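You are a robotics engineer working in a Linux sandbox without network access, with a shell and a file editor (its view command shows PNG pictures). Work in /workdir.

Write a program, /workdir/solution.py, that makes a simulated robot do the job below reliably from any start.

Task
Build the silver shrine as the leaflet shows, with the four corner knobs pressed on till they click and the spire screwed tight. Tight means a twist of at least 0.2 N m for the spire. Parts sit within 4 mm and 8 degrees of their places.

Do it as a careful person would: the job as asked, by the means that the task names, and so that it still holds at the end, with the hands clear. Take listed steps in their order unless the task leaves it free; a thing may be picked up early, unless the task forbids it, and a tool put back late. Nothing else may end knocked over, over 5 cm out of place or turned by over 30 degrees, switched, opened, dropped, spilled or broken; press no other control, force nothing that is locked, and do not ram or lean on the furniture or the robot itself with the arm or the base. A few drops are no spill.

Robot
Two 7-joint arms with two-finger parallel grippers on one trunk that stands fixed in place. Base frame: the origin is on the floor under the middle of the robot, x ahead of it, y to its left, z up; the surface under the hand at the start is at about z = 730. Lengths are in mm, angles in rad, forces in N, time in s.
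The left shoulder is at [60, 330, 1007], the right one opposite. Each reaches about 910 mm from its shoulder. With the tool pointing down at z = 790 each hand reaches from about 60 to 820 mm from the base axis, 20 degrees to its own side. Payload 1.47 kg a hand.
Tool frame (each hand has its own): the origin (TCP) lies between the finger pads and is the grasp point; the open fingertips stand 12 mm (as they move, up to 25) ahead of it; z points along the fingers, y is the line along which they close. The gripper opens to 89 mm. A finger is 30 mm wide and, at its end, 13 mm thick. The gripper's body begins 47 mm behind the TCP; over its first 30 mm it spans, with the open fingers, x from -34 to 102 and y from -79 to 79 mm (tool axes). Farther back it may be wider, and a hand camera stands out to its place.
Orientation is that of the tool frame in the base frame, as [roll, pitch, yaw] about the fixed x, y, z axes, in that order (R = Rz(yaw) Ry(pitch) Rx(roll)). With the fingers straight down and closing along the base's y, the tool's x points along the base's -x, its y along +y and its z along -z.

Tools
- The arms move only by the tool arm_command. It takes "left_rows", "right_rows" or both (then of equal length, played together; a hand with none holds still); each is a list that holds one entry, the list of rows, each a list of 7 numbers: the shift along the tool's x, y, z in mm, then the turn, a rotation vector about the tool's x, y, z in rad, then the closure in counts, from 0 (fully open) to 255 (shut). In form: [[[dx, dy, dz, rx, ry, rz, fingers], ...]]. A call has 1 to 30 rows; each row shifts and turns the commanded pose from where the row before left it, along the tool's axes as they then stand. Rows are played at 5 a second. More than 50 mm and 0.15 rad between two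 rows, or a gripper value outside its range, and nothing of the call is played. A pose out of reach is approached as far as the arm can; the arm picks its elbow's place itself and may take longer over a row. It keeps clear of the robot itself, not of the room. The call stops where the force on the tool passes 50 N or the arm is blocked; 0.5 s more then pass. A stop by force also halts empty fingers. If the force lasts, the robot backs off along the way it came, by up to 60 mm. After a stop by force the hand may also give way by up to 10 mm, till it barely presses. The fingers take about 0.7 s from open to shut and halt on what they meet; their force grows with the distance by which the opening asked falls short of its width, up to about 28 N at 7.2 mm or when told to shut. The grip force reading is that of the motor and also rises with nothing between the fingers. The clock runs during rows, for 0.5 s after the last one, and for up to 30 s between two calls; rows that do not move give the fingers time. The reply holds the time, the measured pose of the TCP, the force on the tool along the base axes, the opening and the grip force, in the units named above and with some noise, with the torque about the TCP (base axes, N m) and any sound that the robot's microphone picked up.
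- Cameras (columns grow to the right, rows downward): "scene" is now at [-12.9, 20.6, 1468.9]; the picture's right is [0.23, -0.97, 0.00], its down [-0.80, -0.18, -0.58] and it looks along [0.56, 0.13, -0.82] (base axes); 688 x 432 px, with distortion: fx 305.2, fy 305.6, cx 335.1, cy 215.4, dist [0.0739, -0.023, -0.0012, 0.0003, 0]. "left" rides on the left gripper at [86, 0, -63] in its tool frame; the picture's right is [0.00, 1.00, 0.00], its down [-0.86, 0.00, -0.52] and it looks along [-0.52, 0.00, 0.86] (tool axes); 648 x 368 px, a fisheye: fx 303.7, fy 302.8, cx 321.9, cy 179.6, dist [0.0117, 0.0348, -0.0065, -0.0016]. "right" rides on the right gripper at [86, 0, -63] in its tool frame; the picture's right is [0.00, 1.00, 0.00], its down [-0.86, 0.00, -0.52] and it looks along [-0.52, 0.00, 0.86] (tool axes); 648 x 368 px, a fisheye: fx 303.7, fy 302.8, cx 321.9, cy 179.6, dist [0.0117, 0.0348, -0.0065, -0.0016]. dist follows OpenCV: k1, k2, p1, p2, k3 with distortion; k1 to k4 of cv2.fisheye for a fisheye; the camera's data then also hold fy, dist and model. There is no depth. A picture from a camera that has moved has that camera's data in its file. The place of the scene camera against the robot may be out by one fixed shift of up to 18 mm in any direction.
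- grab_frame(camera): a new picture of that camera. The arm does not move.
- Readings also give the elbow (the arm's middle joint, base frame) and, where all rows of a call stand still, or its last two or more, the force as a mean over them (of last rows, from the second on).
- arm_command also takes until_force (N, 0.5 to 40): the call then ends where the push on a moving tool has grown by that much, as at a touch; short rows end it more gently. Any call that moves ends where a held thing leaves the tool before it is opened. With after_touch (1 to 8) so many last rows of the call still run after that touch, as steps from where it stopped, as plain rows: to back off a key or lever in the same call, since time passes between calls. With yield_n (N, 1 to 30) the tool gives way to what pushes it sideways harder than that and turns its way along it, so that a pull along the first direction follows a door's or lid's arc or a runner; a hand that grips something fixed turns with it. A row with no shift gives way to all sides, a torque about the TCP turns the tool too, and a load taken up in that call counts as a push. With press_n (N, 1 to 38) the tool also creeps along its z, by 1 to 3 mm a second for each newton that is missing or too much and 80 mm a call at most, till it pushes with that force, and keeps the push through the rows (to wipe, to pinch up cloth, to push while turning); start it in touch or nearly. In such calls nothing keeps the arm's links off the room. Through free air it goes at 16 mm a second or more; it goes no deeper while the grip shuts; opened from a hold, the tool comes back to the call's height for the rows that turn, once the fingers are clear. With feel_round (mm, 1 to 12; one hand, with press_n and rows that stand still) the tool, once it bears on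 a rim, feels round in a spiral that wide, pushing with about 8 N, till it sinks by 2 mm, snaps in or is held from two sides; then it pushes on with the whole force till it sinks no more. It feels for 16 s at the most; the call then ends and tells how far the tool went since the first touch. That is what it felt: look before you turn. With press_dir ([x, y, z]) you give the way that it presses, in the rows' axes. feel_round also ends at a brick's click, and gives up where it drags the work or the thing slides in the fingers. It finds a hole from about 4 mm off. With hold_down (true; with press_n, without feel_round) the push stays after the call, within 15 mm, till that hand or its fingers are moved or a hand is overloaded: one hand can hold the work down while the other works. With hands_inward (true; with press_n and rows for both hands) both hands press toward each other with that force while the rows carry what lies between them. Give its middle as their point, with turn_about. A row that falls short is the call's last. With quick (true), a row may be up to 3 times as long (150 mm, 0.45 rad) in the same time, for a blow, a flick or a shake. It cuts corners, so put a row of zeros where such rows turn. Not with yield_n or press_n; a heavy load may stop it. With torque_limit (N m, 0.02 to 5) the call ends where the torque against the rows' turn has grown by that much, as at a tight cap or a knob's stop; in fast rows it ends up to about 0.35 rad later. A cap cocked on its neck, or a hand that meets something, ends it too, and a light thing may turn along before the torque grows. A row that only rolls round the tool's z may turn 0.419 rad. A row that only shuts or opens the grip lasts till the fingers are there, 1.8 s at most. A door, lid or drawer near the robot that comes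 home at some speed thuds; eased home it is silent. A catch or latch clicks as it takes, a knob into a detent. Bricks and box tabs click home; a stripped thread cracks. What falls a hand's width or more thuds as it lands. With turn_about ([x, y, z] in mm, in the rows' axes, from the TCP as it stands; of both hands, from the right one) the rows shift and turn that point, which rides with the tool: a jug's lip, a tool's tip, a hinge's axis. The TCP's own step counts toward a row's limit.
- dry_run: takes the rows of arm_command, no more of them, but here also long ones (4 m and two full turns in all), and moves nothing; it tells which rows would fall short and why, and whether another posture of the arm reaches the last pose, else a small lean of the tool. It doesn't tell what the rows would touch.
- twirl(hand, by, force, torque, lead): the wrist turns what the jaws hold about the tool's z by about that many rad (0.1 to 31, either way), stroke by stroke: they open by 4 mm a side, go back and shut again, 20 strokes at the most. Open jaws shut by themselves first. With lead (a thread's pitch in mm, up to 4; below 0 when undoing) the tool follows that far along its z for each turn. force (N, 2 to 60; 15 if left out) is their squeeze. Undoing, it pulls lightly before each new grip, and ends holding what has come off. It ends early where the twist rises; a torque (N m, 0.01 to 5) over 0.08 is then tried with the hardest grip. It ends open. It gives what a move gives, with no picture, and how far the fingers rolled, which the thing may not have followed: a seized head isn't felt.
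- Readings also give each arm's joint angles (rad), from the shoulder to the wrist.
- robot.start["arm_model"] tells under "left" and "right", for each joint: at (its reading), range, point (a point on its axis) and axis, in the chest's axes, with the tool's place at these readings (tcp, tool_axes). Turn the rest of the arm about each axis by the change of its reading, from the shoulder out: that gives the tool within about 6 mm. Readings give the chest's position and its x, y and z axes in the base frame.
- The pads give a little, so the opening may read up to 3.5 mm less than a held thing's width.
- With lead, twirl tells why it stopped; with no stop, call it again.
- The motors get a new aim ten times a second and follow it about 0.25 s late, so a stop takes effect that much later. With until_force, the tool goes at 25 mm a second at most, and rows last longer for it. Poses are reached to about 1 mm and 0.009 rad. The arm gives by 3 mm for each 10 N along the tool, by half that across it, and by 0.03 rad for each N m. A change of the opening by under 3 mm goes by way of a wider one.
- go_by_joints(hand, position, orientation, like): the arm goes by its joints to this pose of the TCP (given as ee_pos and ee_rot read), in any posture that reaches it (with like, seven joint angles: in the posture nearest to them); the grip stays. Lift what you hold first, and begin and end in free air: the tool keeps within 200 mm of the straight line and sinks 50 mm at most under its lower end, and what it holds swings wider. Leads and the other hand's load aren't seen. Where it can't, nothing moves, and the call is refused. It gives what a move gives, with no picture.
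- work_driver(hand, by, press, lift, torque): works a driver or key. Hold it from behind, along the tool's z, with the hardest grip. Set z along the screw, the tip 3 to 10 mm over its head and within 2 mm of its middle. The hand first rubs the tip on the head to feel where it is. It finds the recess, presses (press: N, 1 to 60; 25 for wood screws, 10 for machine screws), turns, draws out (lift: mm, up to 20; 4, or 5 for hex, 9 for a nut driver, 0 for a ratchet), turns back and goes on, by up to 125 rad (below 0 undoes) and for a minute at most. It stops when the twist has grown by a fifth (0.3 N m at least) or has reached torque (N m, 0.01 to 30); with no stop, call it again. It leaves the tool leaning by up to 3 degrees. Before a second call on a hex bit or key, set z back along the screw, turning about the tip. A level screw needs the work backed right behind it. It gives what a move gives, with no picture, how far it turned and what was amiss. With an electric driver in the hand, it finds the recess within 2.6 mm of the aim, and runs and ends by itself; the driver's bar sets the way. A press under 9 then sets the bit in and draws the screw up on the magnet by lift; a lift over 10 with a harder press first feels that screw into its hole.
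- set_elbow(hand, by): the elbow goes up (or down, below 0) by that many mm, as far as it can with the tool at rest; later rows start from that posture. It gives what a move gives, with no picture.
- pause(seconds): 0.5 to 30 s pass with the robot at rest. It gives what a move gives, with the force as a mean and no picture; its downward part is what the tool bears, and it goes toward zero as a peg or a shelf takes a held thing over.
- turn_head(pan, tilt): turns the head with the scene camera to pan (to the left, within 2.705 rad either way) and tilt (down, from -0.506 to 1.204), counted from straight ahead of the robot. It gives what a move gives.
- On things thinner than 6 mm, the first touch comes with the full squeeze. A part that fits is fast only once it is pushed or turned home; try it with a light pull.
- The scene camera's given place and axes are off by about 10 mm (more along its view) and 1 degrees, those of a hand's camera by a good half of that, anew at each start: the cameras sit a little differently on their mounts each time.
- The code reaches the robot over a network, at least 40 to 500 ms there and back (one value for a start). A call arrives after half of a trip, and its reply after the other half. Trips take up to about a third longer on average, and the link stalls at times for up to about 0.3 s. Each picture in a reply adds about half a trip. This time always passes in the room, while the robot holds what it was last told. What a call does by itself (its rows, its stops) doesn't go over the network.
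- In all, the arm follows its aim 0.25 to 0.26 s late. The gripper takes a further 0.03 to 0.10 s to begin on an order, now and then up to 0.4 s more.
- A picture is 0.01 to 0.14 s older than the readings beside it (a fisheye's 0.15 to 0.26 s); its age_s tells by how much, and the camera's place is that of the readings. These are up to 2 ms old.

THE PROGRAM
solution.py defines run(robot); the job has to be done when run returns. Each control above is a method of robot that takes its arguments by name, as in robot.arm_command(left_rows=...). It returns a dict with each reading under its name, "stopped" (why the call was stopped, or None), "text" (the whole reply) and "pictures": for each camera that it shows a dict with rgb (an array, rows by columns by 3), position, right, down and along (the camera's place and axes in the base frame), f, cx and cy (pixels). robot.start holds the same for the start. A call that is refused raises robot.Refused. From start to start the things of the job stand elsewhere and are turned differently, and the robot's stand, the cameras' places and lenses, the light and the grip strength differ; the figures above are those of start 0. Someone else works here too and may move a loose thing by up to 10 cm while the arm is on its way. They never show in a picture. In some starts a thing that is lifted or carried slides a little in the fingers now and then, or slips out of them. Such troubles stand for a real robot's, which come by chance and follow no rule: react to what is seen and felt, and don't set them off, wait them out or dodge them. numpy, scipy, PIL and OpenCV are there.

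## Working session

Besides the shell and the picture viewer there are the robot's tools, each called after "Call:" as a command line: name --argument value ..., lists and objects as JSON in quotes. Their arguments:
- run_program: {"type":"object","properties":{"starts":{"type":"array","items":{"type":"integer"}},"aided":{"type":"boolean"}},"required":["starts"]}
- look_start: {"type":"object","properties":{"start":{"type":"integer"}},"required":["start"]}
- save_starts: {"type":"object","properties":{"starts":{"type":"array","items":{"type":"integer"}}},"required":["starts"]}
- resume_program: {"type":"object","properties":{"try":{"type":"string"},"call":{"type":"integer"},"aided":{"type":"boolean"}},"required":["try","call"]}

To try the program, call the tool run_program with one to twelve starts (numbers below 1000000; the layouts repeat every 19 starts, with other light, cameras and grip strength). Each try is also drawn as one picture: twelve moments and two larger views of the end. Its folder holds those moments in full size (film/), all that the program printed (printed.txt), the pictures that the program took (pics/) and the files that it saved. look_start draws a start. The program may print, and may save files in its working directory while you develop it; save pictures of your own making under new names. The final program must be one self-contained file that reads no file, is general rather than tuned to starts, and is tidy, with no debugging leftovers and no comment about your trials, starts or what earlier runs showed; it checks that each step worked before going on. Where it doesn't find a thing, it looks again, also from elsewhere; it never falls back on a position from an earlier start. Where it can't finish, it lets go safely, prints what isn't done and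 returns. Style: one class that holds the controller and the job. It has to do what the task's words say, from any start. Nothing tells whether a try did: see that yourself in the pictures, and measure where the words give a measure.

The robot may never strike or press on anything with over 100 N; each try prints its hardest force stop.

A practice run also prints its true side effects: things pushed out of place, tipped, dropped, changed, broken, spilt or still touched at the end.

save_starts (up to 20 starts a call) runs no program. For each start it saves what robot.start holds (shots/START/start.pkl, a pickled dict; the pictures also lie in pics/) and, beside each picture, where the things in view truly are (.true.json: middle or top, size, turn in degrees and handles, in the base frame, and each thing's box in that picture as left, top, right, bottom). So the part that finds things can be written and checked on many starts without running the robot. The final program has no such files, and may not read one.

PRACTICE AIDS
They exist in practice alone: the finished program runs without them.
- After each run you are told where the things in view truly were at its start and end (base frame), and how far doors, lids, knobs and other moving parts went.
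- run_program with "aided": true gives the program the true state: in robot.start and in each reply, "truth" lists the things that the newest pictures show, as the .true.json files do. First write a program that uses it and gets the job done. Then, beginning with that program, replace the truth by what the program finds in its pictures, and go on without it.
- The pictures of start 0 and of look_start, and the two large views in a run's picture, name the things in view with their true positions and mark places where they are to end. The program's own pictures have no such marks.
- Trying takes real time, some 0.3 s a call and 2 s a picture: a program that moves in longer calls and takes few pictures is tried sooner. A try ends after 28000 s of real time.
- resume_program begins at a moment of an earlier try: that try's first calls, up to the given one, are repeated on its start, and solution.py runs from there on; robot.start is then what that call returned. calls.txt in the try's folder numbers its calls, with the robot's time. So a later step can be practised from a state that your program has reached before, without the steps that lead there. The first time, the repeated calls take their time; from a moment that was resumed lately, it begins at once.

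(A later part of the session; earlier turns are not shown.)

```bash
cd /workdir; sed -n 420,900p final.py
```

```text
def read_picture(picture, hand):
    """Turns a hand camera's picture into masks of the materials and of what the fingers leave clear."""
    smooth = cv2.GaussianBlur(picture["rgb"].astype(np.float32), (0, 0), 0.6)
    logs, bright = np.log(smooth + 2), smooth.max(-1)
    red, blue = logs[..., 0] - logs[..., 1], logs[..., 2] - logs[..., 1]
    mat = (blue > 0.3) & (red < 0) & (bright > 35)
    if mat.sum() > 2000:
        red = red - np.clip(np.median(red[mat]) + 0.24, -0.15, 0.15)
        blue = blue - np.clip(np.median(blue[mat]) - 0.48, -0.15, 0.15)
    dark = (bright < 52) & (abs(blue) < 0.3) & (abs(red) < 0.25)
    dark[:170] = False
    labels = cv2.connectedComponents(cv2.morphologyEx(np.uint8(dark), cv2.MORPH_OPEN, np.ones((5, 5))))[1]
    rows, columns = np.indices(dark.shape)
    hidden = (labels > 0) & np.isin(labels, labels[-4])
    hidden |= np.hypot(columns - picture["cx"], rows - picture["cy"]) > 330
    masks = {"clear": 1 - cv2.dilate(np.uint8(hidden), np.ones((5, 5))),
             "blue": ramp(blue - red, 0.25, 0.5),
             "wood": ramp(red - blue, 0.0, 0.4),
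             "gold": ramp(-blue, 0.55, 0.8) * ramp(red, 0.7, 0.5),
             "red": ramp(red, 0.6, 0.9),
             "silver": ramp(abs(red - blue - 0.07), 0.4, 0.22) * ramp(bright, 25, 50),
             "glare": ramp(smooth[..., :2].min(-1), 215, 235)}
    u, _, vt = np.linalg.svd(np.array([picture["right"], picture["down"], picture["along"]], float).T)
    return Record(hand=hand, rgb=np.ascontiguousarray(picture["rgb"], np.uint8),
                  masks={name: np.uint8(255 * mask) for name, mask in masks.items()},
                  edges={}, given=pose(picture["position"], u @ vt),
                  lens=np.array([picture["f"], picture["fy"], picture["cx"], picture["cy"],
                                 *picture["dist"][:4]]))


def outline(pieces, seen):
    """Points and tangents of the outline of convex pieces whose pose before the camera is seen."""
    facing = pose(turn=np.cross(unit(apply(seen, pieces[0].mean(0))), UP)) @ seen
    samples, sides = [], []
    for piece in pieces:
        local = apply(facing, piece)
        flat = 300 * local[:, :2] / np.maximum(local[:, 2:], 5)
        i = cv2.convexHull(np.float32(flat), returnPoints=False)[:, 0]
        j = np.append(i[1:], i[0])
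        edge, run = flat[j] - flat[i], piece[j] - piece[i]
        length = norm(edge, axis=1) + 1e-9
        normal = edge[:, ::-1] * (1, -1) / length[:, None]
        sides.append(np.column_stack([normal, -(normal * flat[i]).sum(1)]))
        ends = np.cumsum(length)
        along = np.arange(1.25, ends[-1], max(2.5, ends[-1] / 800))
        k = np.searchsorted(ends, along)
        share = (1 - (ends[k] - along) / length[k])[:, None]
        samples.append(np.column_stack([piece[i][k] + share * run[k], unit(run)[k],
                                        flat[i][k] + share * edge[k] + 0.4 * normal[k], np.ones(len(k))]))
    samples = np.vstack(samples)
    firsts = np.cumsum([0] + [len(s) for s in sides[:-1]])
    outside = np.maximum.reduceat(samples[:, 6:] @ np.vstack(sides).T, firsts, axis=1).min(1) > 0
    return samples[outside, :6]


def crossings(view, seen, samples):
    """The pixels of an outline's samples, and its tangents and outward normals there."""
    pixels = project(view.lens, apply(seen, samples[:, :3]))
    tangent = unit(project(view.lens, apply(seen, samples[:, :3] + 0.1 * samples[:, 3:])) - pixels)
    return pixels, tangent, tangent[:, ::-1] * (1, -1)


def find_edges(view, seen, samples, material, spread):
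    """Looks across each sample for the picture's edge.

    Returns the samples' pixels and normals, and each edge's offset, strength and visibility.
    """
    pixels, tangent, normal = crossings(view, seen, samples)
    steps = 0.5 * np.arange(-int(5 * spread) - 5, int(5 * spread) + 6)
    at = pixels[:, None] + normal[:, None] * steps[:, None]
    colour = sum(sample(view.rgb, at + k * tangent[:, None]) for k in (-1, 0, 1)) / 3
    change = colour[:, 4:-2] - colour[:, 2:-4] + 0.3 * (colour[:, 5:-1] - colour[:, 1:-5])
    gate = 0.3
    if material:
        tint = unit(np.array(TINTS[material]))
        change = change - 0.7 * (change @ tint)[..., None] * tint
        mask = sample(view.masks[material], at)
        if material == "gold":
            mask = np.maximum(mask, sample(view.masks["glare"], at))
        gate = 0.12 + np.clip(mask[:, :-6] - mask[:, 6:], 0, 1)
    change, steps = norm(change, axis=-1), steps[3:-3]
    strength = gate * change / (change + 0.15 * colour.mean((1, 2))[:, None] + 0.016)
    strength[:, 1:-1] *= (change[:, 1:-1] >= change[:, :-2]) & (change[:, 1:-1] > change[:, 2:])
    strength[:, [0, -1]] = 0
    best = np.clip((strength * np.exp(-0.5 * (steps / spread) ** 2)).argmax(1), 1, len(steps) - 2)
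    each = np.arange(len(best))
    before, peak, after = (change[each, best + k] for k in (-1, 0, 1))
    offset = steps[best] + 0.25 * np.clip((before - after) / np.minimum(before - 2 * peak + after, -1e-9), -1, 1)
    return pixels, normal, offset, strength[each, best], sample(view.masks["clear"], at).min(1) > 0.9


def edge_maps(view, material):
    """For each of 16 outward directions, how near each pixel is to an edge of the material."""
    if material in view.edges:
        return view.edges[material]
    colour = cv2.GaussianBlur(view.rgb.astype(np.float32) / 255, (0, 0), 0.9)
    mask = np.maximum(view.masks[material], view.masks["glare"] * (material == "gold"))
    grid = np.stack(np.indices(mask.shape)[::-1], -1)
    tint = unit(np.float32(TINTS[material]))
    slopes = [cv2.Sobel(colour, -1, dx, 1 - dx) / 5 for dx in (1, 0)]
    slopes = [slope - 0.7 * (slope @ tint)[..., None] * tint for slope in slopes]
    maps = []
    for normal in np.float32(ring(0, 0, 1, corners=16)[:, :2]):
        change = norm(slopes[0] * normal[0] + slopes[1] * normal[1], axis=-1)
        inside, outside = sample(mask, grid - 2 * normal), sample(mask, grid + 2 * normal)
        gate = 0.3 * inside + 0.7 * np.maximum(inside - outside, 0)
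        strength = gate * change / (change + 0.15 * colour.mean(-1) + 0.016)
        maps.append(cv2.blur(cv2.dilate(strength, np.ones((3, 3))), (3, 3)))
    view.edges[material] = np.uint8(250 * np.array(maps))
    return view.edges[material]


def match(edges, lens, spots, points, normals):
    """How well an outline, put at each spot before the camera, lies on the edge maps of its normals' directions."""
    pixels = project(lens, np.moveaxis(np.float32(spots.T)[..., None] + np.float32(points.T)[:, None], 0, -1))
    count, height, width = edges.shape
    pixels[..., 1] = pixels[..., 1].clip(0, height - 1) + np.rint(normals * count / (2 * np.pi)) % count * height
    return sample(edges.reshape(-1, width), pixels).mean(1) if len(points) else np.zeros(len(spots))


def changes(view, earlier):
    """A mask of what differs from an earlier view that was taken from almost the same pose."""
    grid = np.stack(np.indices(view.rgb.shape[:2])[::-1], -1)
    flat = (grid - view.lens[2:4]) / view.lens[:2]
    angle = norm(flat, axis=-1, keepdims=True)
    points = 280 * np.concatenate([unit(flat) * np.sin(angle), np.cos(angle)], -1)
    grid = grid + project(view.lens, apply(inv(earlier.given) @ view.given, points)) - project(view.lens, points)
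    old, new = (np.log(cv2.GaussianBlur(image, (0, 0), 1) + 0.08)
                for image in (sample(earlier.rgb, grid), view.rgb / np.float32(255)))
    change = ramp(norm(new - old - np.median(new - old, (0, 1)), axis=-1), 0.18, 0.4)
    change = np.uint8(255 * change * sample(earlier.masks["clear"], grid))
    return cv2.morphologyEx(change, cv2.MORPH_OPEN, np.ones((4, 4)))


def cell_of(points):
    cells = np.clip(np.rint(points[..., :2] - MAP_CORNER).astype(int), 0, np.array(MAP_SHAPE) - 1)
    return cells[..., 0], cells[..., 1]


def heights(relief, points):
    """The relief's height under each point."""
    return relief[cell_of(points)]


def resting(relief, spots, points):
    """The spots, raised or lowered till a body with these points about each rests on the relief."""
    rows, columns = cell_of(spots)
    cells = (rows * MAP_SHAPE[1] + columns)[:, None] + np.rint(points[:, :2]).astype(int) @ (MAP_SHAPE[1], 1)
    return np.c_[spots[:, :2], (relief.take(cells, mode="clip") - np.float32(points[:, 2])).max(1)]


def above(relief, points):
    return (points[:, 2] > heights(relief, points)).all()


def in_sight(relief, points, eye):
    """Which points the relief leaves in sight of the eye."""
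    rays = points[:, None] + unit(eye - points)[:, None] * np.arange(3, 180, 3.0)[:, None]
    return (rays[..., 2] > heights(relief, rays) - 1.5).all(1)


def widened(relief, margin):
    square = round(0.45 * margin)
    return cv2.dilate(cv2.dilate(relief, np.ones((2 * square + 1,) * 2)),
                      cv2.getStructuringElement(cv2.MORPH_CROSS, (3, 3)), iterations=margin - square)


class ShrineBuilder:
    """Moves the arms, keeps a model of the table from the hand cameras and builds the shrine."""

    def __init__(self, robot):
        self.robot = robot
        self.state = dict(robot.start)
        self.arms = robot.start["arm_model"]
        self.chest = pose(robot.start["chest position"], np.array(robot.start["chest axes"]).T)
        self.opening = {hand: OPEN for hand in SIDE}
        self.mounts = {hand: np.eye(4) for hand in SIDE}
        self.offsets = {hand: np.zeros(3) for hand in SIDE}
        self.held = {hand: None for hand in SIDE}
        self.parked = {hand: False for hand in SIDE}
        self.calibrated = False
        self.tight = False
        self.clicks = 0
        self.attempts = Counter()
        self.things = []
        self.postures = {}
        self.snags = []
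        self.recent = []
        self.blanks = []

    # ------------------------------------------------------------------ arms

    def command(self, tool, **arguments):
        """Calls one of the robot's tools and notes what it tells; returns why it stopped, if it did."""
        try:
            reply = getattr(self.robot, tool)(**arguments)
        except self.robot.Refused:
            if tool != "pause":
                self.command("pause", seconds=0.5)
            raise
        self.state.update(reply)
        heard, stopped = str(reply.get("heard")), reply.get("stopped")
        self.clicks += heard.count("snap") - heard.count("pop")
        for hand, part in self.held.items():
            if part and f"({hand} hand): the held thing left" in str(stopped):
                part.slipped = True
        return stopped

    def tcp(self, hand):
        return pose(self.state[hand + "_ee_pos"] + self.offsets[hand],
                    Rotation.from_euler("xyz", self.state[hand + "_ee_rot"]).as_matrix())

    def joints(self, hand):
        return np.array(self.state[hand + "_joint angles"])

    def width(self, hand):
        return self.state[hand + "_width"]

    def shoulder(self, hand):
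        return apply(self.chest, self.arms[hand]["point"][0])

    def nearest(self, point):
        return min(SIDE, key=lambda hand: norm(point - self.shoulder(hand)))

    def outward(self, hand, point):
        """The heading from the shoulder toward a point."""
        return bearing(point - self.shoulder(hand))

    def forward(self, hand, angles):
        """The tool's pose, and a point on and the axis of each joint, at these angles."""
        arm = self.arms[hand]
        turn, shift, points, axes = self.chest[:3, :3], self.chest[:3, 3], [], []
        for point, axis, angle in zip(np.array(arm["point"]), unit(np.array(arm["axis"])), angles - arm["at"]):
            points.append(turn @ point + shift)
            axes.append(turn @ axis)
            turn = turn @ rot(axis * angle)
            shift = points[-1] - turn @ point
        return pose(turn @ arm["tcp"] + shift, turn @ np.array(arm["tool_axes"]).T), np.array(points), np.array(axes)

    def posture(self, hand, goal):
        """Joint angles, with the elbow up, that reach a tool pose; None if there are none."""
        wrist = apply(goal, (0, 0, -250))
        if norm(wrist - self.shoulder(hand)) > 740:
            return None
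        low, high = np.array(self.arms[hand]["range"]).T
        outward = self.outward(hand, wrist)
        roll = (outward - bearing(goal[:, 1]) + np.pi / 2) % (2 * np.pi) - np.pi
        angles = np.array([-SIDE[hand] * outward, 0, 0, 1.9, 0, 1.2, -SIDE[hand] * np.clip(roll, -2.7, 2.7)])
        upright = np.array([0, 0, 0.02, 0, 0, 0, 0])
        for _ in range(30):
            tool, points, axes = self.forward(hand, angles)
            error = np.concatenate([(goal - tool)[:3, 3] / 200, rotvec(goal[:3, :3] @ tool[:3, :3].T)])
            excess = angles - np.clip(angles, low + 0.3, high - 0.3)
            system = np.vstack([np.cross(axes, tool[:3, 3] - points).T / 200, axes.T,
                                np.diag(upright), 0.1 * np.diag(excess != 0), 0.02 * np.eye(7)])
            wanted = np.concatenate([error, -upright * angles, -0.1 * excess, np.zeros(7)])
            step = np.linalg.solve(system.T @ system, system.T @ wanted)
            angles = angles + step * min(1, 0.4 / (abs(step).max() + 1e-12))
            if abs(step).max() < 3e-3:
                break
        inside = (angles > low + 0.12).all() and (angles < high - 0.12).all() and angles[3] > 0.45
        return angles if inside and norm(error) < 0.008 else None

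    def arm_points(self, hand, angles):
        """Points around the wrist and the forearm."""
        points = self.forward(hand, angles)[1]
        middles = np.array([points[4], points[6], (points[3] + points[4]) / 2, points[3]])
        return (middles[:, None] + 65 * BALL).reshape(-1, 3)

    def row(self, hand, motion=(0, 0, 0, 0, 0, 0)):
        return [*map(float, motion), float(np.clip((OPEN - self.opening[hand]) / 0.349, 0, 255))]

    def play(self, hand, rows, **options):
        self.parked[hand] = False
        for first in range(0, len(rows), 30):
            stopped = self.command("arm_command", **{hand + "_rows": [rows[first:first + 30]]}, **options)
            if stopped:
                return stopped
        return None

    def line(self, hand, goal, step=35, **options):
        """Moves the tool straight to a pose; returns why it stopped short, if it did."""
        now = self.tcp(hand)
        shift, turn = (goal - now)[:3, 3], rotvec(inv(now) @ goal)
        count = int(np.ceil(max(1, norm(shift) / step, norm(turn) / 0.14)))
        return self.play(hand, [self.row(hand, np.r_[shift @ now[:3, :3] @ rot(turn * i / count), turn] / count)
                                for i in range(count)], **options)

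    def trim(self, hand, goal, tolerance=0.5):
        """Takes out what a move has left between the tool and its goal; False if much of it stays."""
        for _ in range(4):
            if near(self.tcp(hand), goal, tolerance, 0.008) or self.line(hand, goal, until_force=8):
                break
        return near(self.tcp(hand), goal, 3, 0.05)

    def jaws(self, hand, opening):
        self.opening[hand] = min(opening, OPEN)
        self.play(hand, [self.row(hand)])
        self.command("pause", seconds=0.5)

    def holds(self, hand):
        """Whether the fingers are still on the part that they took."""
        part = self.held[hand]
        return self.width(hand) > 2 and not (part.slipped and abs(self.width(hand) - part.width) > 2.5)

    def body(self, hand):
        """Points on the hand and on what it holds, in the tool frame."""
        part = self.held[hand]
        points = hand_points(self.width(hand) if part else 18, min(self.width(hand), OPEN))[::3]
        return np.vstack([points, apply(part.hold, part.kind.points)]) if part else points

    def raised(self, hand, frame, level):
        """The pose at that height above a frame, drawn toward the shoulder as far as reach needs."""
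        inward = unit((self.shoulder(hand) - frame[:3, 3]) * (1, 1, 0))
        for pull in range(0, 180, 20):
            higher = shifted(frame, pull * inward + (level - frame[2, 3]) * UP)
            angles = self.posture(hand, higher)
            if angles is not None:
                return higher, angles
        return None, None

    def route(self, hand, goal):
        """The lowest way to a goal that goes up, across by the joints and down; None if none is clear."""
        now, body, relief = self.tcp(hand), self.body(hand), self.relief()
        wide, close = np.maximum(widened(relief, 20) + 22, MAT_Z + 48), widened(relief, 1)
        for level in max(now[2, 3], goal[2, 3]) + np.arange(0, 330, 30):
            out, first = (now, self.joints(hand)) if level < now[2, 3] + 1 else self.raised(hand, now, level)
            back, last = self.raised(hand, goal, level)
            if out is None or back is None:
                continue
            across = [first + share * (last - first) for share in np.linspace(0, 1, 25)]
            slanted = [shifted(a, share * (b - a)[:3, 3]) for a, b in ((now, out), (goal, back))
                       for share in np.linspace(0.1, 1, 10) if norm((b - a)[:2, 3]) > 1]
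            if (all(above(wide, apply(self.forward(hand, angles)[0], body)) for angles in across)
                    and all(above(relief, self.arm_points(hand, angles)) for angles in across)
                    and all(above(close, apply(frame, body)) for frame in slanted)):
                return out, back, last
        return None

    def travel(self, hand, goal):
        """Takes the hand from free air to a pose in free air, clear of all known things."""
        for detour in (None, self.middle_pose(hand), self.rest_pose(hand)):
            if detour is not None:
                self.follow(hand, detour)
            if self.follow(hand, goal):
                return
        self.snags.append((hand, goal))
        raise RuntimeError(f"the {hand} hand finds no way")

    def follow(self, hand, goal):
        way = self.route(hand, goal)
        if way is None:
            return False
        out, back, angles = way
        stopped = norm((out - self.tcp(hand))[:3, 3]) > 2 and self.line(hand, out)
        if not stopped:
            self.parked[hand] = False
            try:
                stopped = self.command("go_by_joints", hand=hand, like=angles.tolist(),
                                       position=(back[:3, 3] - self.offsets[hand]).tolist(),
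                                       orientation=Rotation.from_matrix(back[:3, :3]).as_euler("xyz").tolist())
            except self.robot.Refused:
                return False
        if not stopped and norm((goal - back)[:3, 3]) > 2:
            stopped = self.line(hand, goal, step=20)
        if stopped:
            raise RuntimeError(f"the {hand} hand was stopped on its way: {stopped}")
        if self.held[hand] and not self.holds(hand):
            raise RuntimeError(f"the {self.held[hand].name} slipped out")
        return True

    def rest_pose(self, hand):
        return downward((330, SIDE[hand] * 500, 1100), -SIDE[hand] * np.pi / 2)

    def middle_pose(self, hand):
        return downward((430, SIDE[hand] * 250, 1140), 0)

    def park(self, hand):
        if not self.parked[hand]:
            self.travel(hand, self.rest_pose(hand))
            self.parked[hand] = True

    # ------------------------------------------------------------- the model

    def add(self, name, where, state, carrier=None):
        thing = Record(name=name, kind=KINDS[name], pose=where, state=state, carrier=carrier)
        self.things.append(thing)
        return thing

    def named(self, name, *states):
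        return [t for t in self.things if t.name == name and (not states or t.state in states)]

    def update(self, thing, where):
        """Gives a thing a new pose; what it carries goes along."""
        change = where @ inv(thing.pose)
        thing.pose = where
        for other in self.things:
            if other.carrier is thing:
                self.update(other, change @ other.pose)

    def centre(self, thing):
        return apply(thing.pose, thing.kind.middle)

    def deck(self):
        """The plate that is uppermost on the shrine."""
        return (self.named("canopy", "mounted") or [self.platform])[0]

    def relief(self, *without):
        """Height map of the table with all known things on it but these."""
        relief = np.full(MAP_SHAPE, TABLE_Z, np.float32)
        pieces = [apply(t.pose, piece) for t in self.things for piece in t.kind.pieces
                  if t.state not in ("held", "lost") and not any(t is w for w in without)]
        for piece in sorted(pieces, key=lambda p: p[:, 2].max()):
            corners = np.int32(np.rint(16 * (piece[:, :2] - MAP_CORNER)[:, ::-1]))
            cv2.fillConvexPoly(relief, cv2.convexHull(corners), float(piece[:, 2].max()), shift=4)
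        return relief

    # ---------------------------------------------------------------- seeing

    def eye(self, view):
        """The camera's true pose for a picture."""
        return shifted(view.given, self.offsets[view.hand]) @ self.mounts[view.hand]

    def masked(self, view, pieces, grow):
        """A copy of a view in which these pieces, given in the base frame, count as not seen."""
        cover, before = np.zeros(view.rgb.shape[:2], np.uint8), inv(self.eye(view))
        for piece in pieces:
            points = apply(before, (piece[:, None] + piece[None, ::max(1, len(piece) // 8)]).reshape(-1, 3) / 2)
            points = np.vstack([points, apply(before, piece)])
            if points[:, 2].max() > 0:
                cv2.fillConvexPoly(cover, cv2.convexHull(np.int32(project(view.lens, points))), 255)
        clear = np.minimum(view.masks["clear"], 255 - cv2.dilate(cover, np.ones((2 * grow + 1,) * 2)))
        return Record(**{**vars(view), "masks": {**view.masks, "clear": clear}})

    def votes(self, views, material, points):
        """For a two-dimensional array of points, the share of the views that show the material there."""
        total, count = 0, 0
        for view in views:
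            pixels = project(view.lens, np.float32(apply(inv(self.eye(view)), points)))
            clear = sample(view.masks["clear"], pixels)
            total, count = total + clear * sample(view.masks[material], pixels), count + clear
        return np.float32(total / np.maximum(count, 1.5))

    def fit(self, shape, views, seen_by, sigma, spreads, relief=None):
        """Fits the numbers x so that the shape, at seen_by(x, view), lies on the pictures' edges.

        sigma is how far each number is expected to be from zero, spreads how
        many pixels from the shape an edge is looked for in each round.
        """
        count, sigma = len(sigma), np.array(sigma, float)
        x = np.zeros(count + len(views))
        for spread in spreads:
            rows, total = [np.zeros((0, len(x) + 3))], 0
            for index, view in enumerate(views):
                seen = seen_by(x[:count] * sigma, view)
                nudged = np.array([seen_by((x[:count] + 1e-3 * e) * sigma, view) for e in np.eye(count)])
                parts = [(material, outline(pieces, seen)) for material, pieces in shape.skins.items()]
                if shape.holes is not None and spread < 4:
                    parts.append((None, shape.holes))
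                for material, samples in parts:
                    total += len(samples)
                    if relief is not None:
                        eye = self.eye(view)
                        samples = samples[in_sight(relief, apply(eye @ seen, samples[:, :3]), eye[:3, 3])]
                    if not len(samples):
                        continue
                    pixels, normal, offset, strength, visible = find_edges(view, seen, samples, material, spread)
                    moved = samples[:, :3] @ nudged[:, :3, :3].transpose(0, 2, 1) + nudged[:, None, :3, 3]
                    slopes = np.zeros((len(samples), len(x)))
                    slopes[:, :count] = 1e3 * ((project(view.lens, moved) - pixels) * normal).sum(-1).T
                    slopes[:, count + index] = 0.7 if material else 0
                    offset = offset - slopes[:, count:] @ x[count:]
                    rows.append(np.column_stack([slopes, offset, strength, np.full(len(offset), index)])[visible])
            rows = np.vstack(rows)
            slopes, (offset, strength, source) = rows[:, :-3], rows[:, -3:].T
            step = np.zeros(len(x))
            for _ in range(5):
                weight = strength / (1 + ((offset - slopes @ step) / (0.4 * spread)) ** 2)
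                normal_matrix = slopes.T @ (slopes * weight[:, None]) + np.eye(len(x))
```

```bash
cd /workdir; grep -a -n -i "twirl" runs/040_start201/log.txt | cut -c1-900 | tail -14; echo; grep -a -n -i "twirl" runs/040_start207/log.txt | cut -c1-900 | tail -12; cat dev/tail.py | head -140
```

```text
119:1007 1551s twirl ]; fingers rolled: 6.999; strokes: 4
120:1014 1586s twirl ]; fingers rolled: 6.999; strokes: 4
121:1019 1618s twirl ]; fingers rolled: 6.999; strokes: 3
122:1023 1658s twirl ]; fingers rolled: 6.999; strokes: 4
123:1030 1692s twirl ]; fingers rolled: 6.999; strokes: 4
124:1035 1735s STOP twirl the grip shut on nothing
125:1035 1735s twirl ]; fingers rolled: 5.585; strokes: 5; stopped: the grip shut on nothing
126:1042 1761s STOP twirl the grip shut on nothing
127:1042 1761s twirl ]; fingers rolled: 1.047; strokes: 1; stopped: the grip shut on nothing
128:1049 1790s STOP twirl the grip shut on nothing
129:1049 1790s twirl ]; fingers rolled: 3.316; strokes: 2; stopped: the grip shut on nothing
130:1056 1808s STOP twirl the twist at the wrist rose to the torque asked for
131:1056 1808s twirl ]; fingers rolled: 0.035; strokes: 2; stopped: the twist at the wrist rose to the torque asked for

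123:1047 1609s twirl ; fingers rolled: 6.999; strokes: 4
124:1054 1644s twirl ; fingers rolled: 6.999; strokes: 4
125:1058 1676s twirl ; fingers rolled: 6.999; strokes: 3
126:1062 1716s twirl ; fingers rolled: 6.999; strokes: 4
127:1069 1750s twirl ; fingers rolled: 6.999; strokes: 4
128:1073 1792s STOP twirl the grip shut on nothing
129:1073 1792s twirl ; fingers rolled: 4.154; strokes: 4; stopped: the grip shut on nothing
130:1080 1825s STOP twirl the grip shut on nothing
131:1080 1825s twirl ; fingers rolled: 1.71; strokes: 3; stopped: the grip shut on nothing
132:1084 1843s STOP twirl the twist at the wrist rose to the torque asked for
133:1084 1843s twirl ; fingers rolled: 0.384; strokes: 2; stopped: the twist at the wrist rose to the torque asked for


# ======== development harness ========
import pickle, time, traceback
np.set_printoptions(linewidth=200,suppress=True,precision=1)
TN={'arch':'red arch','seat':'lotus seat','cushion':'velvet cushion','vase':'little vase','dome':'shrine dome','platform':'shrine platform'}
def f2(x): return '['+' '.join('%.2f'%v for v in x)+']'
def short(T): return '%s t%d'%(np.round(T[:3,3]).astype(int),np.degrees(tilt(T)))
class Dev(ShrineBuilder):
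    n=0; pics=0; t0=time.time(); c0=time.process_time(); DROP={}
    def log(s,*a):
        with open('log.txt','a') as f: print('%d %.0fs'%(s.n,s.state['t']),*a,file=f)
    @classmethod
    def restore(c,robot,path):
        d=pickle.load(open(path,'rb')); s=c(robot); T=d.pop('things'); d.pop('arms'); d.pop('chest'); vars(s).update(d)
        s.things=[Record(**t) for t in T]
        for t in s.things:
            t.kind=KINDS[t.name]; t.carrier=None if t.carrier is None else s.things[t.carrier]
            if getattr(t,'place',None) is not None: t.place=[p for n,_,P in STEPS if n==t.name for p in P if np.allclose(p,t.place)][0]
        s.tray=s.named('tray')[0]; s.platform=s.named('platform')[0]; s.explore=lambda:None
        if 'clicks' not in d:
            s.clicks=len(s.named('knob','mounted')); s.recent=[]
            for t in s.things: t.since=0
        s.attempts.clear(); return s
    def command(s,tool,**k):
        s.n+=1
        real=s.robot
        class R:
            Refused=real.Refused
            def __getattr__(_,n):
                def call(**k): s._r=getattr(real,n)(**k); return s._r
                return call
        s.robot=R()
        try: r=super().command(tool,**k)
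        except s.robot.Refused as e: s.log('REFUSED',tool,str(e)[:150]); raise
        finally: s.robot=real
        if s.FORCE and tool!='grab_frame': s.log('   ',tool,*[(np.array(s.state[h+'_ee_pos']),np.array(s.state[h+'_force'])) for h in SIDE if not s.parked[h]])
        st=s.state
        if s._r.get('heard'): s.log('HEARD',s._r['heard'],'clicks',s.clicks)
        if r and 'as much as was asked' not in r: s.log('STOP',tool,r[:140])
        if tool=='twirl' or k.get('feel_round'): s.log(tool,st['text'].split('head pan')[1][22:].replace('\n','; ')[:300])
        return r
    def photograph(s,hand,*a):
        v=super().photograph(hand,*a); s.pics+=1; v.id=s.pics
        P=dict(s.state['pictures'][hand])
        pickle.dump((P,s.offsets,{k:x for k,x in s.state.items() if k not in('pictures','arm_model')},s.mounts,[(t.name,t.pose,t.state,getattr(t,'hold',None)) for t in s.things]),open(f'p{s.pics:03d}_{hand}_.pkl','wb'))
        return v
    def snapshot(s,tag):
        pickle.dump({k:v for k,v in vars(s).items() if k not in('robot','state','things','held','tray','platform','last','postures','explore','_r')}|{'things':[{k:(v if k not in('kind','carrier','place') else None if k=='kind' or v is None else [i for i,u in enumerate(s.things) if u is v][0] if k=='carrier' else v) for k,v in vars(t).items()} for t in s.things]},open(f'snap_{s.n}_{tag}.pkl','wb'))
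    def true(s,p,T=None):
        L=[t for t in s.state.get('truth',[]) if t['name']==TN.get(p.name,p.name) or p.name in t['name']]
        if not L: return ''
        c=apply(p.pose if T is None else T,p.kind.middle); t=min(L,key=lambda t:norm(c-t['centre']))
        return 'TRUE %s t%s'%(c-t['centre'],t['tilt']) if norm(c-t['centre'])<25 else 'TRUE? %s'%[(t['centre'],t['tilt']) for t in L if len(L)<3]
    def fit_with_mounts(s,*a):
        f=super().fit_with_mounts(*a); s.log('mounts %.2f min %.2f n %d'%(f.score,np.nanmin(f.scores),len(f.scores)),f.pose[:3,3],f.offsets['left']); return f
    def find_lost(s,views):
        lost=[t for t in s.things if t.state=='lost']; super().find_lost(views)
        s.log('found p%d'%s.pics,' '.join('%s %s;'%(t.name,short(t.pose)) if t.state!='lost' else t.name+' MISSING;' for t in lost))
    def refine(s,*a,**k): s.last=super().refine(*a,**k); return s.last
    def settle(s,*a,**k): s.last=super().settle(*a,**k); return s.last
    def identify(s,*a,**k): s.last=super().identify(*a,**k); return s.last
    def spots(s,shape,views,mask,known):
        P=super().spots(shape,views,mask,known)
        if mask=='changed': s.log('changed p%d'%s.pics,len(views),np.round(P[:4]).tolist())
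        return P
    def examine(s,p,a):
        super().examine(p,a); s.log('examine p%d'%s.pics,p.name,p.state,'%.2f'%s.last.score,short(p.pose),'moved',s.centre(p)-a,s.true(p))
    def attempt(s,action):
        if action==s.free_hands or getattr(action,'func',None)==s.park or action==s.explore: pass
        else:
            name=next(iter(s.duties()))
            if s.UNTIL and s.UNTIL not in s.duties(): raise LookupError('until')
            s.snapshot(name.replace(' ','-'))
            if ' ' in name: s.log('DUTY',name,'clicks',s.clicks)
            if time.process_time()-s.c0>s.CPU: raise LookupError('cpu limit')
        def logged():
            try: action()
            except RuntimeError as e: s.log('TROUBLE',e); raise
        return super().attempt(logged)
    def fit_hold(s,hand,views):
        p=s.held[hand]; a=p.hold; r=super().fit_hold(hand,views); d=p.hold@inv(a)
        s.log('  hold p%d'%s.pics,r,len(views),'%.2f'%max(f.score for f in s.fits[-(12 if len(views)>1 else 1):]),(p.hold-a)[:3,3],np.degrees(rotvec(d)),s.true(p,s.tcp(hand)@p.hold)); return r
    fits=[]
    def fit(s,*a,**k): f=super().fit(*a,**k); Dev.fits=Dev.fits[-20:]+[f]; return f
    def plan_brace(s,*a):
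        p=super().plan_brace(*a); s.log('  brace',p.hand,p.opening,'cost %.1f'%p.cost,p.tool[:3,3],f2(p.tool[:3,2]),f2(p.tool[:3,0])); return p
    def seek(s,part,turn):
        super().seek(part,turn)
        if part.state=='lost' and s.SKIP: s.log('  lost',s.true(part) if part.pose is not None else ''); raise LookupError('not found')
    UNTIL=None; SKIP=False; CPU=900; FORCE=False
    def plan(s,parts,*a,**k):
        p=super().plan(parts,*a,**k)
        if not p: s.log('NO PLAN',[(t.name,short(t.pose)) for t in parts])
        if p: s.log('PLAN',p.part.name,p.take.hand,'cost %.1f lean %.2f spare %d'%(p.cost,p.take.grip.lean,p.take.spare),short(p.part.pose),'->','STATION' if p.base is s.tray else p.place[:2,3],'HANDOVER' if p.meeting is not None else '','cpu %.0f real %.0f'%(time.process_time()-s.c0,time.time()-s.t0))
        return p
    def drag(s,plan):
        a=s.centre(plan.part); s.log('DRAG',plan.part.name,plan.hand,plan.shift,short(plan.tool)); super().drag(plan); s.log('  dragged',plan.part.state,s.centre(plan.part)-a)
    def inspect(s,plan):
        a=plan.part.pose; r=super().inspect(plan); p=plan.part
        s.log('  inspect p%d'%s.pics,r,'%.2f'%s.last.score,f2(s.last.scores),'moved',(p.pose-a)[:3,3],'t%.0f'%np.degrees(tilt(p.pose)),s.true(p)); return r
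    def close_on(s,part,move,tool):
        r=super().close_on(part,move,tool)
        if not r or abs(s.closed-move.grip.width)>1.2: s.log('  close',r,s.closed,'of',move.grip.width,s.true(part))
        return r
    def jaws(s,hand,opening):
        super().jaws(hand,opening)
        if opening==0: s.closed=s.width(hand)
    def hand_over(s,plan):
        s.log('  handover',s.true(plan.part,s.tcp(plan.take.hand)@plan.part.hold)); super().hand_over(plan); s.log('  handed',s.width(plan.put.hand))
    def glance(s,hand):
        a=s.deck().pose; r=super().glance(hand); s.log('  glance p%d'%s.pics,r,'%.2f'%s.last.score,(s.last.pose-a)[:3,3],'yaw %.1f'%np.degrees(rotvec(inv(a)@s.last.pose)[2])); return r
    def track_shrine(s,views):
        a=s.deck().pose; r=super().track_shrine(views); b=s.deck().pose; f=s.refine(s.deck().kind,b,views,LEVEL,(1.2,),s.relief(s.deck()))
        s.log('  track p%d'%s.pics,r is not None,'%.2f'%f.score,f2(f.scores),(b-a)[:2,3],'yaw %.1f'%np.degrees(rotvec(inv(a)@b)[2]),s.true(s.deck())); return r
    def sink(s,hand,goal,feel):
        part=s.held[hand]; t=s.true(part,s.tcp(hand)@part.hold); n=s.n
        r=super().sink(hand,goal,feel); s.log('  sink',bool(r),(s.tcp(hand)-goal)[:3,3],'calls',s.n-n,'w',s.width(hand),'held',t); return r
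    def put(s,plan):
        name,hand=plan.part.name,plan.put.hand
        if s.DROP.get(name):
            s.DROP[name]-=1; rng=np.random.default_rng(int(1000*s.state['t'])); now=s.tcp(hand)
            goal=shifted(plan.base.pose@plan.target@inv(plan.part.hold),(plan.part.kind.entry+25)*UP); out,back,_=s.route(hand,goal)
            mid=shifted(back,rng.uniform(0,1)*(out-back)[:3,3]); s.line(hand,out)
            if s.posture(hand,mid) is not None: s.follow(hand,mid)
            s.opening[hand]=plan.put.grip.width+6; v=rng.normal(size=2)*6; s.play(hand,[s.row(hand,(*v,0,0,0,0))]*3); s.jaws(hand,0); s.log('INJECTED DROP',name,short(s.tcp(hand)@plan.part.hold))
        super().put(plan)
def go(d):
    try: d.run()
    except LookupError as e: d.log(repr(e) if type(e) is LookupError else traceback.format_exc())
    except Exception: d.log(traceback.format_exc()); print(traceback.format_exc()[-700:])
    d.log('END clicks',d.clicks,'left',list(d.duties()),'cpu %.0f real %.0f'%(time.process_time()-d.c0,time.time()-d.t0))
def run(robot): go(Dev(robot))
```

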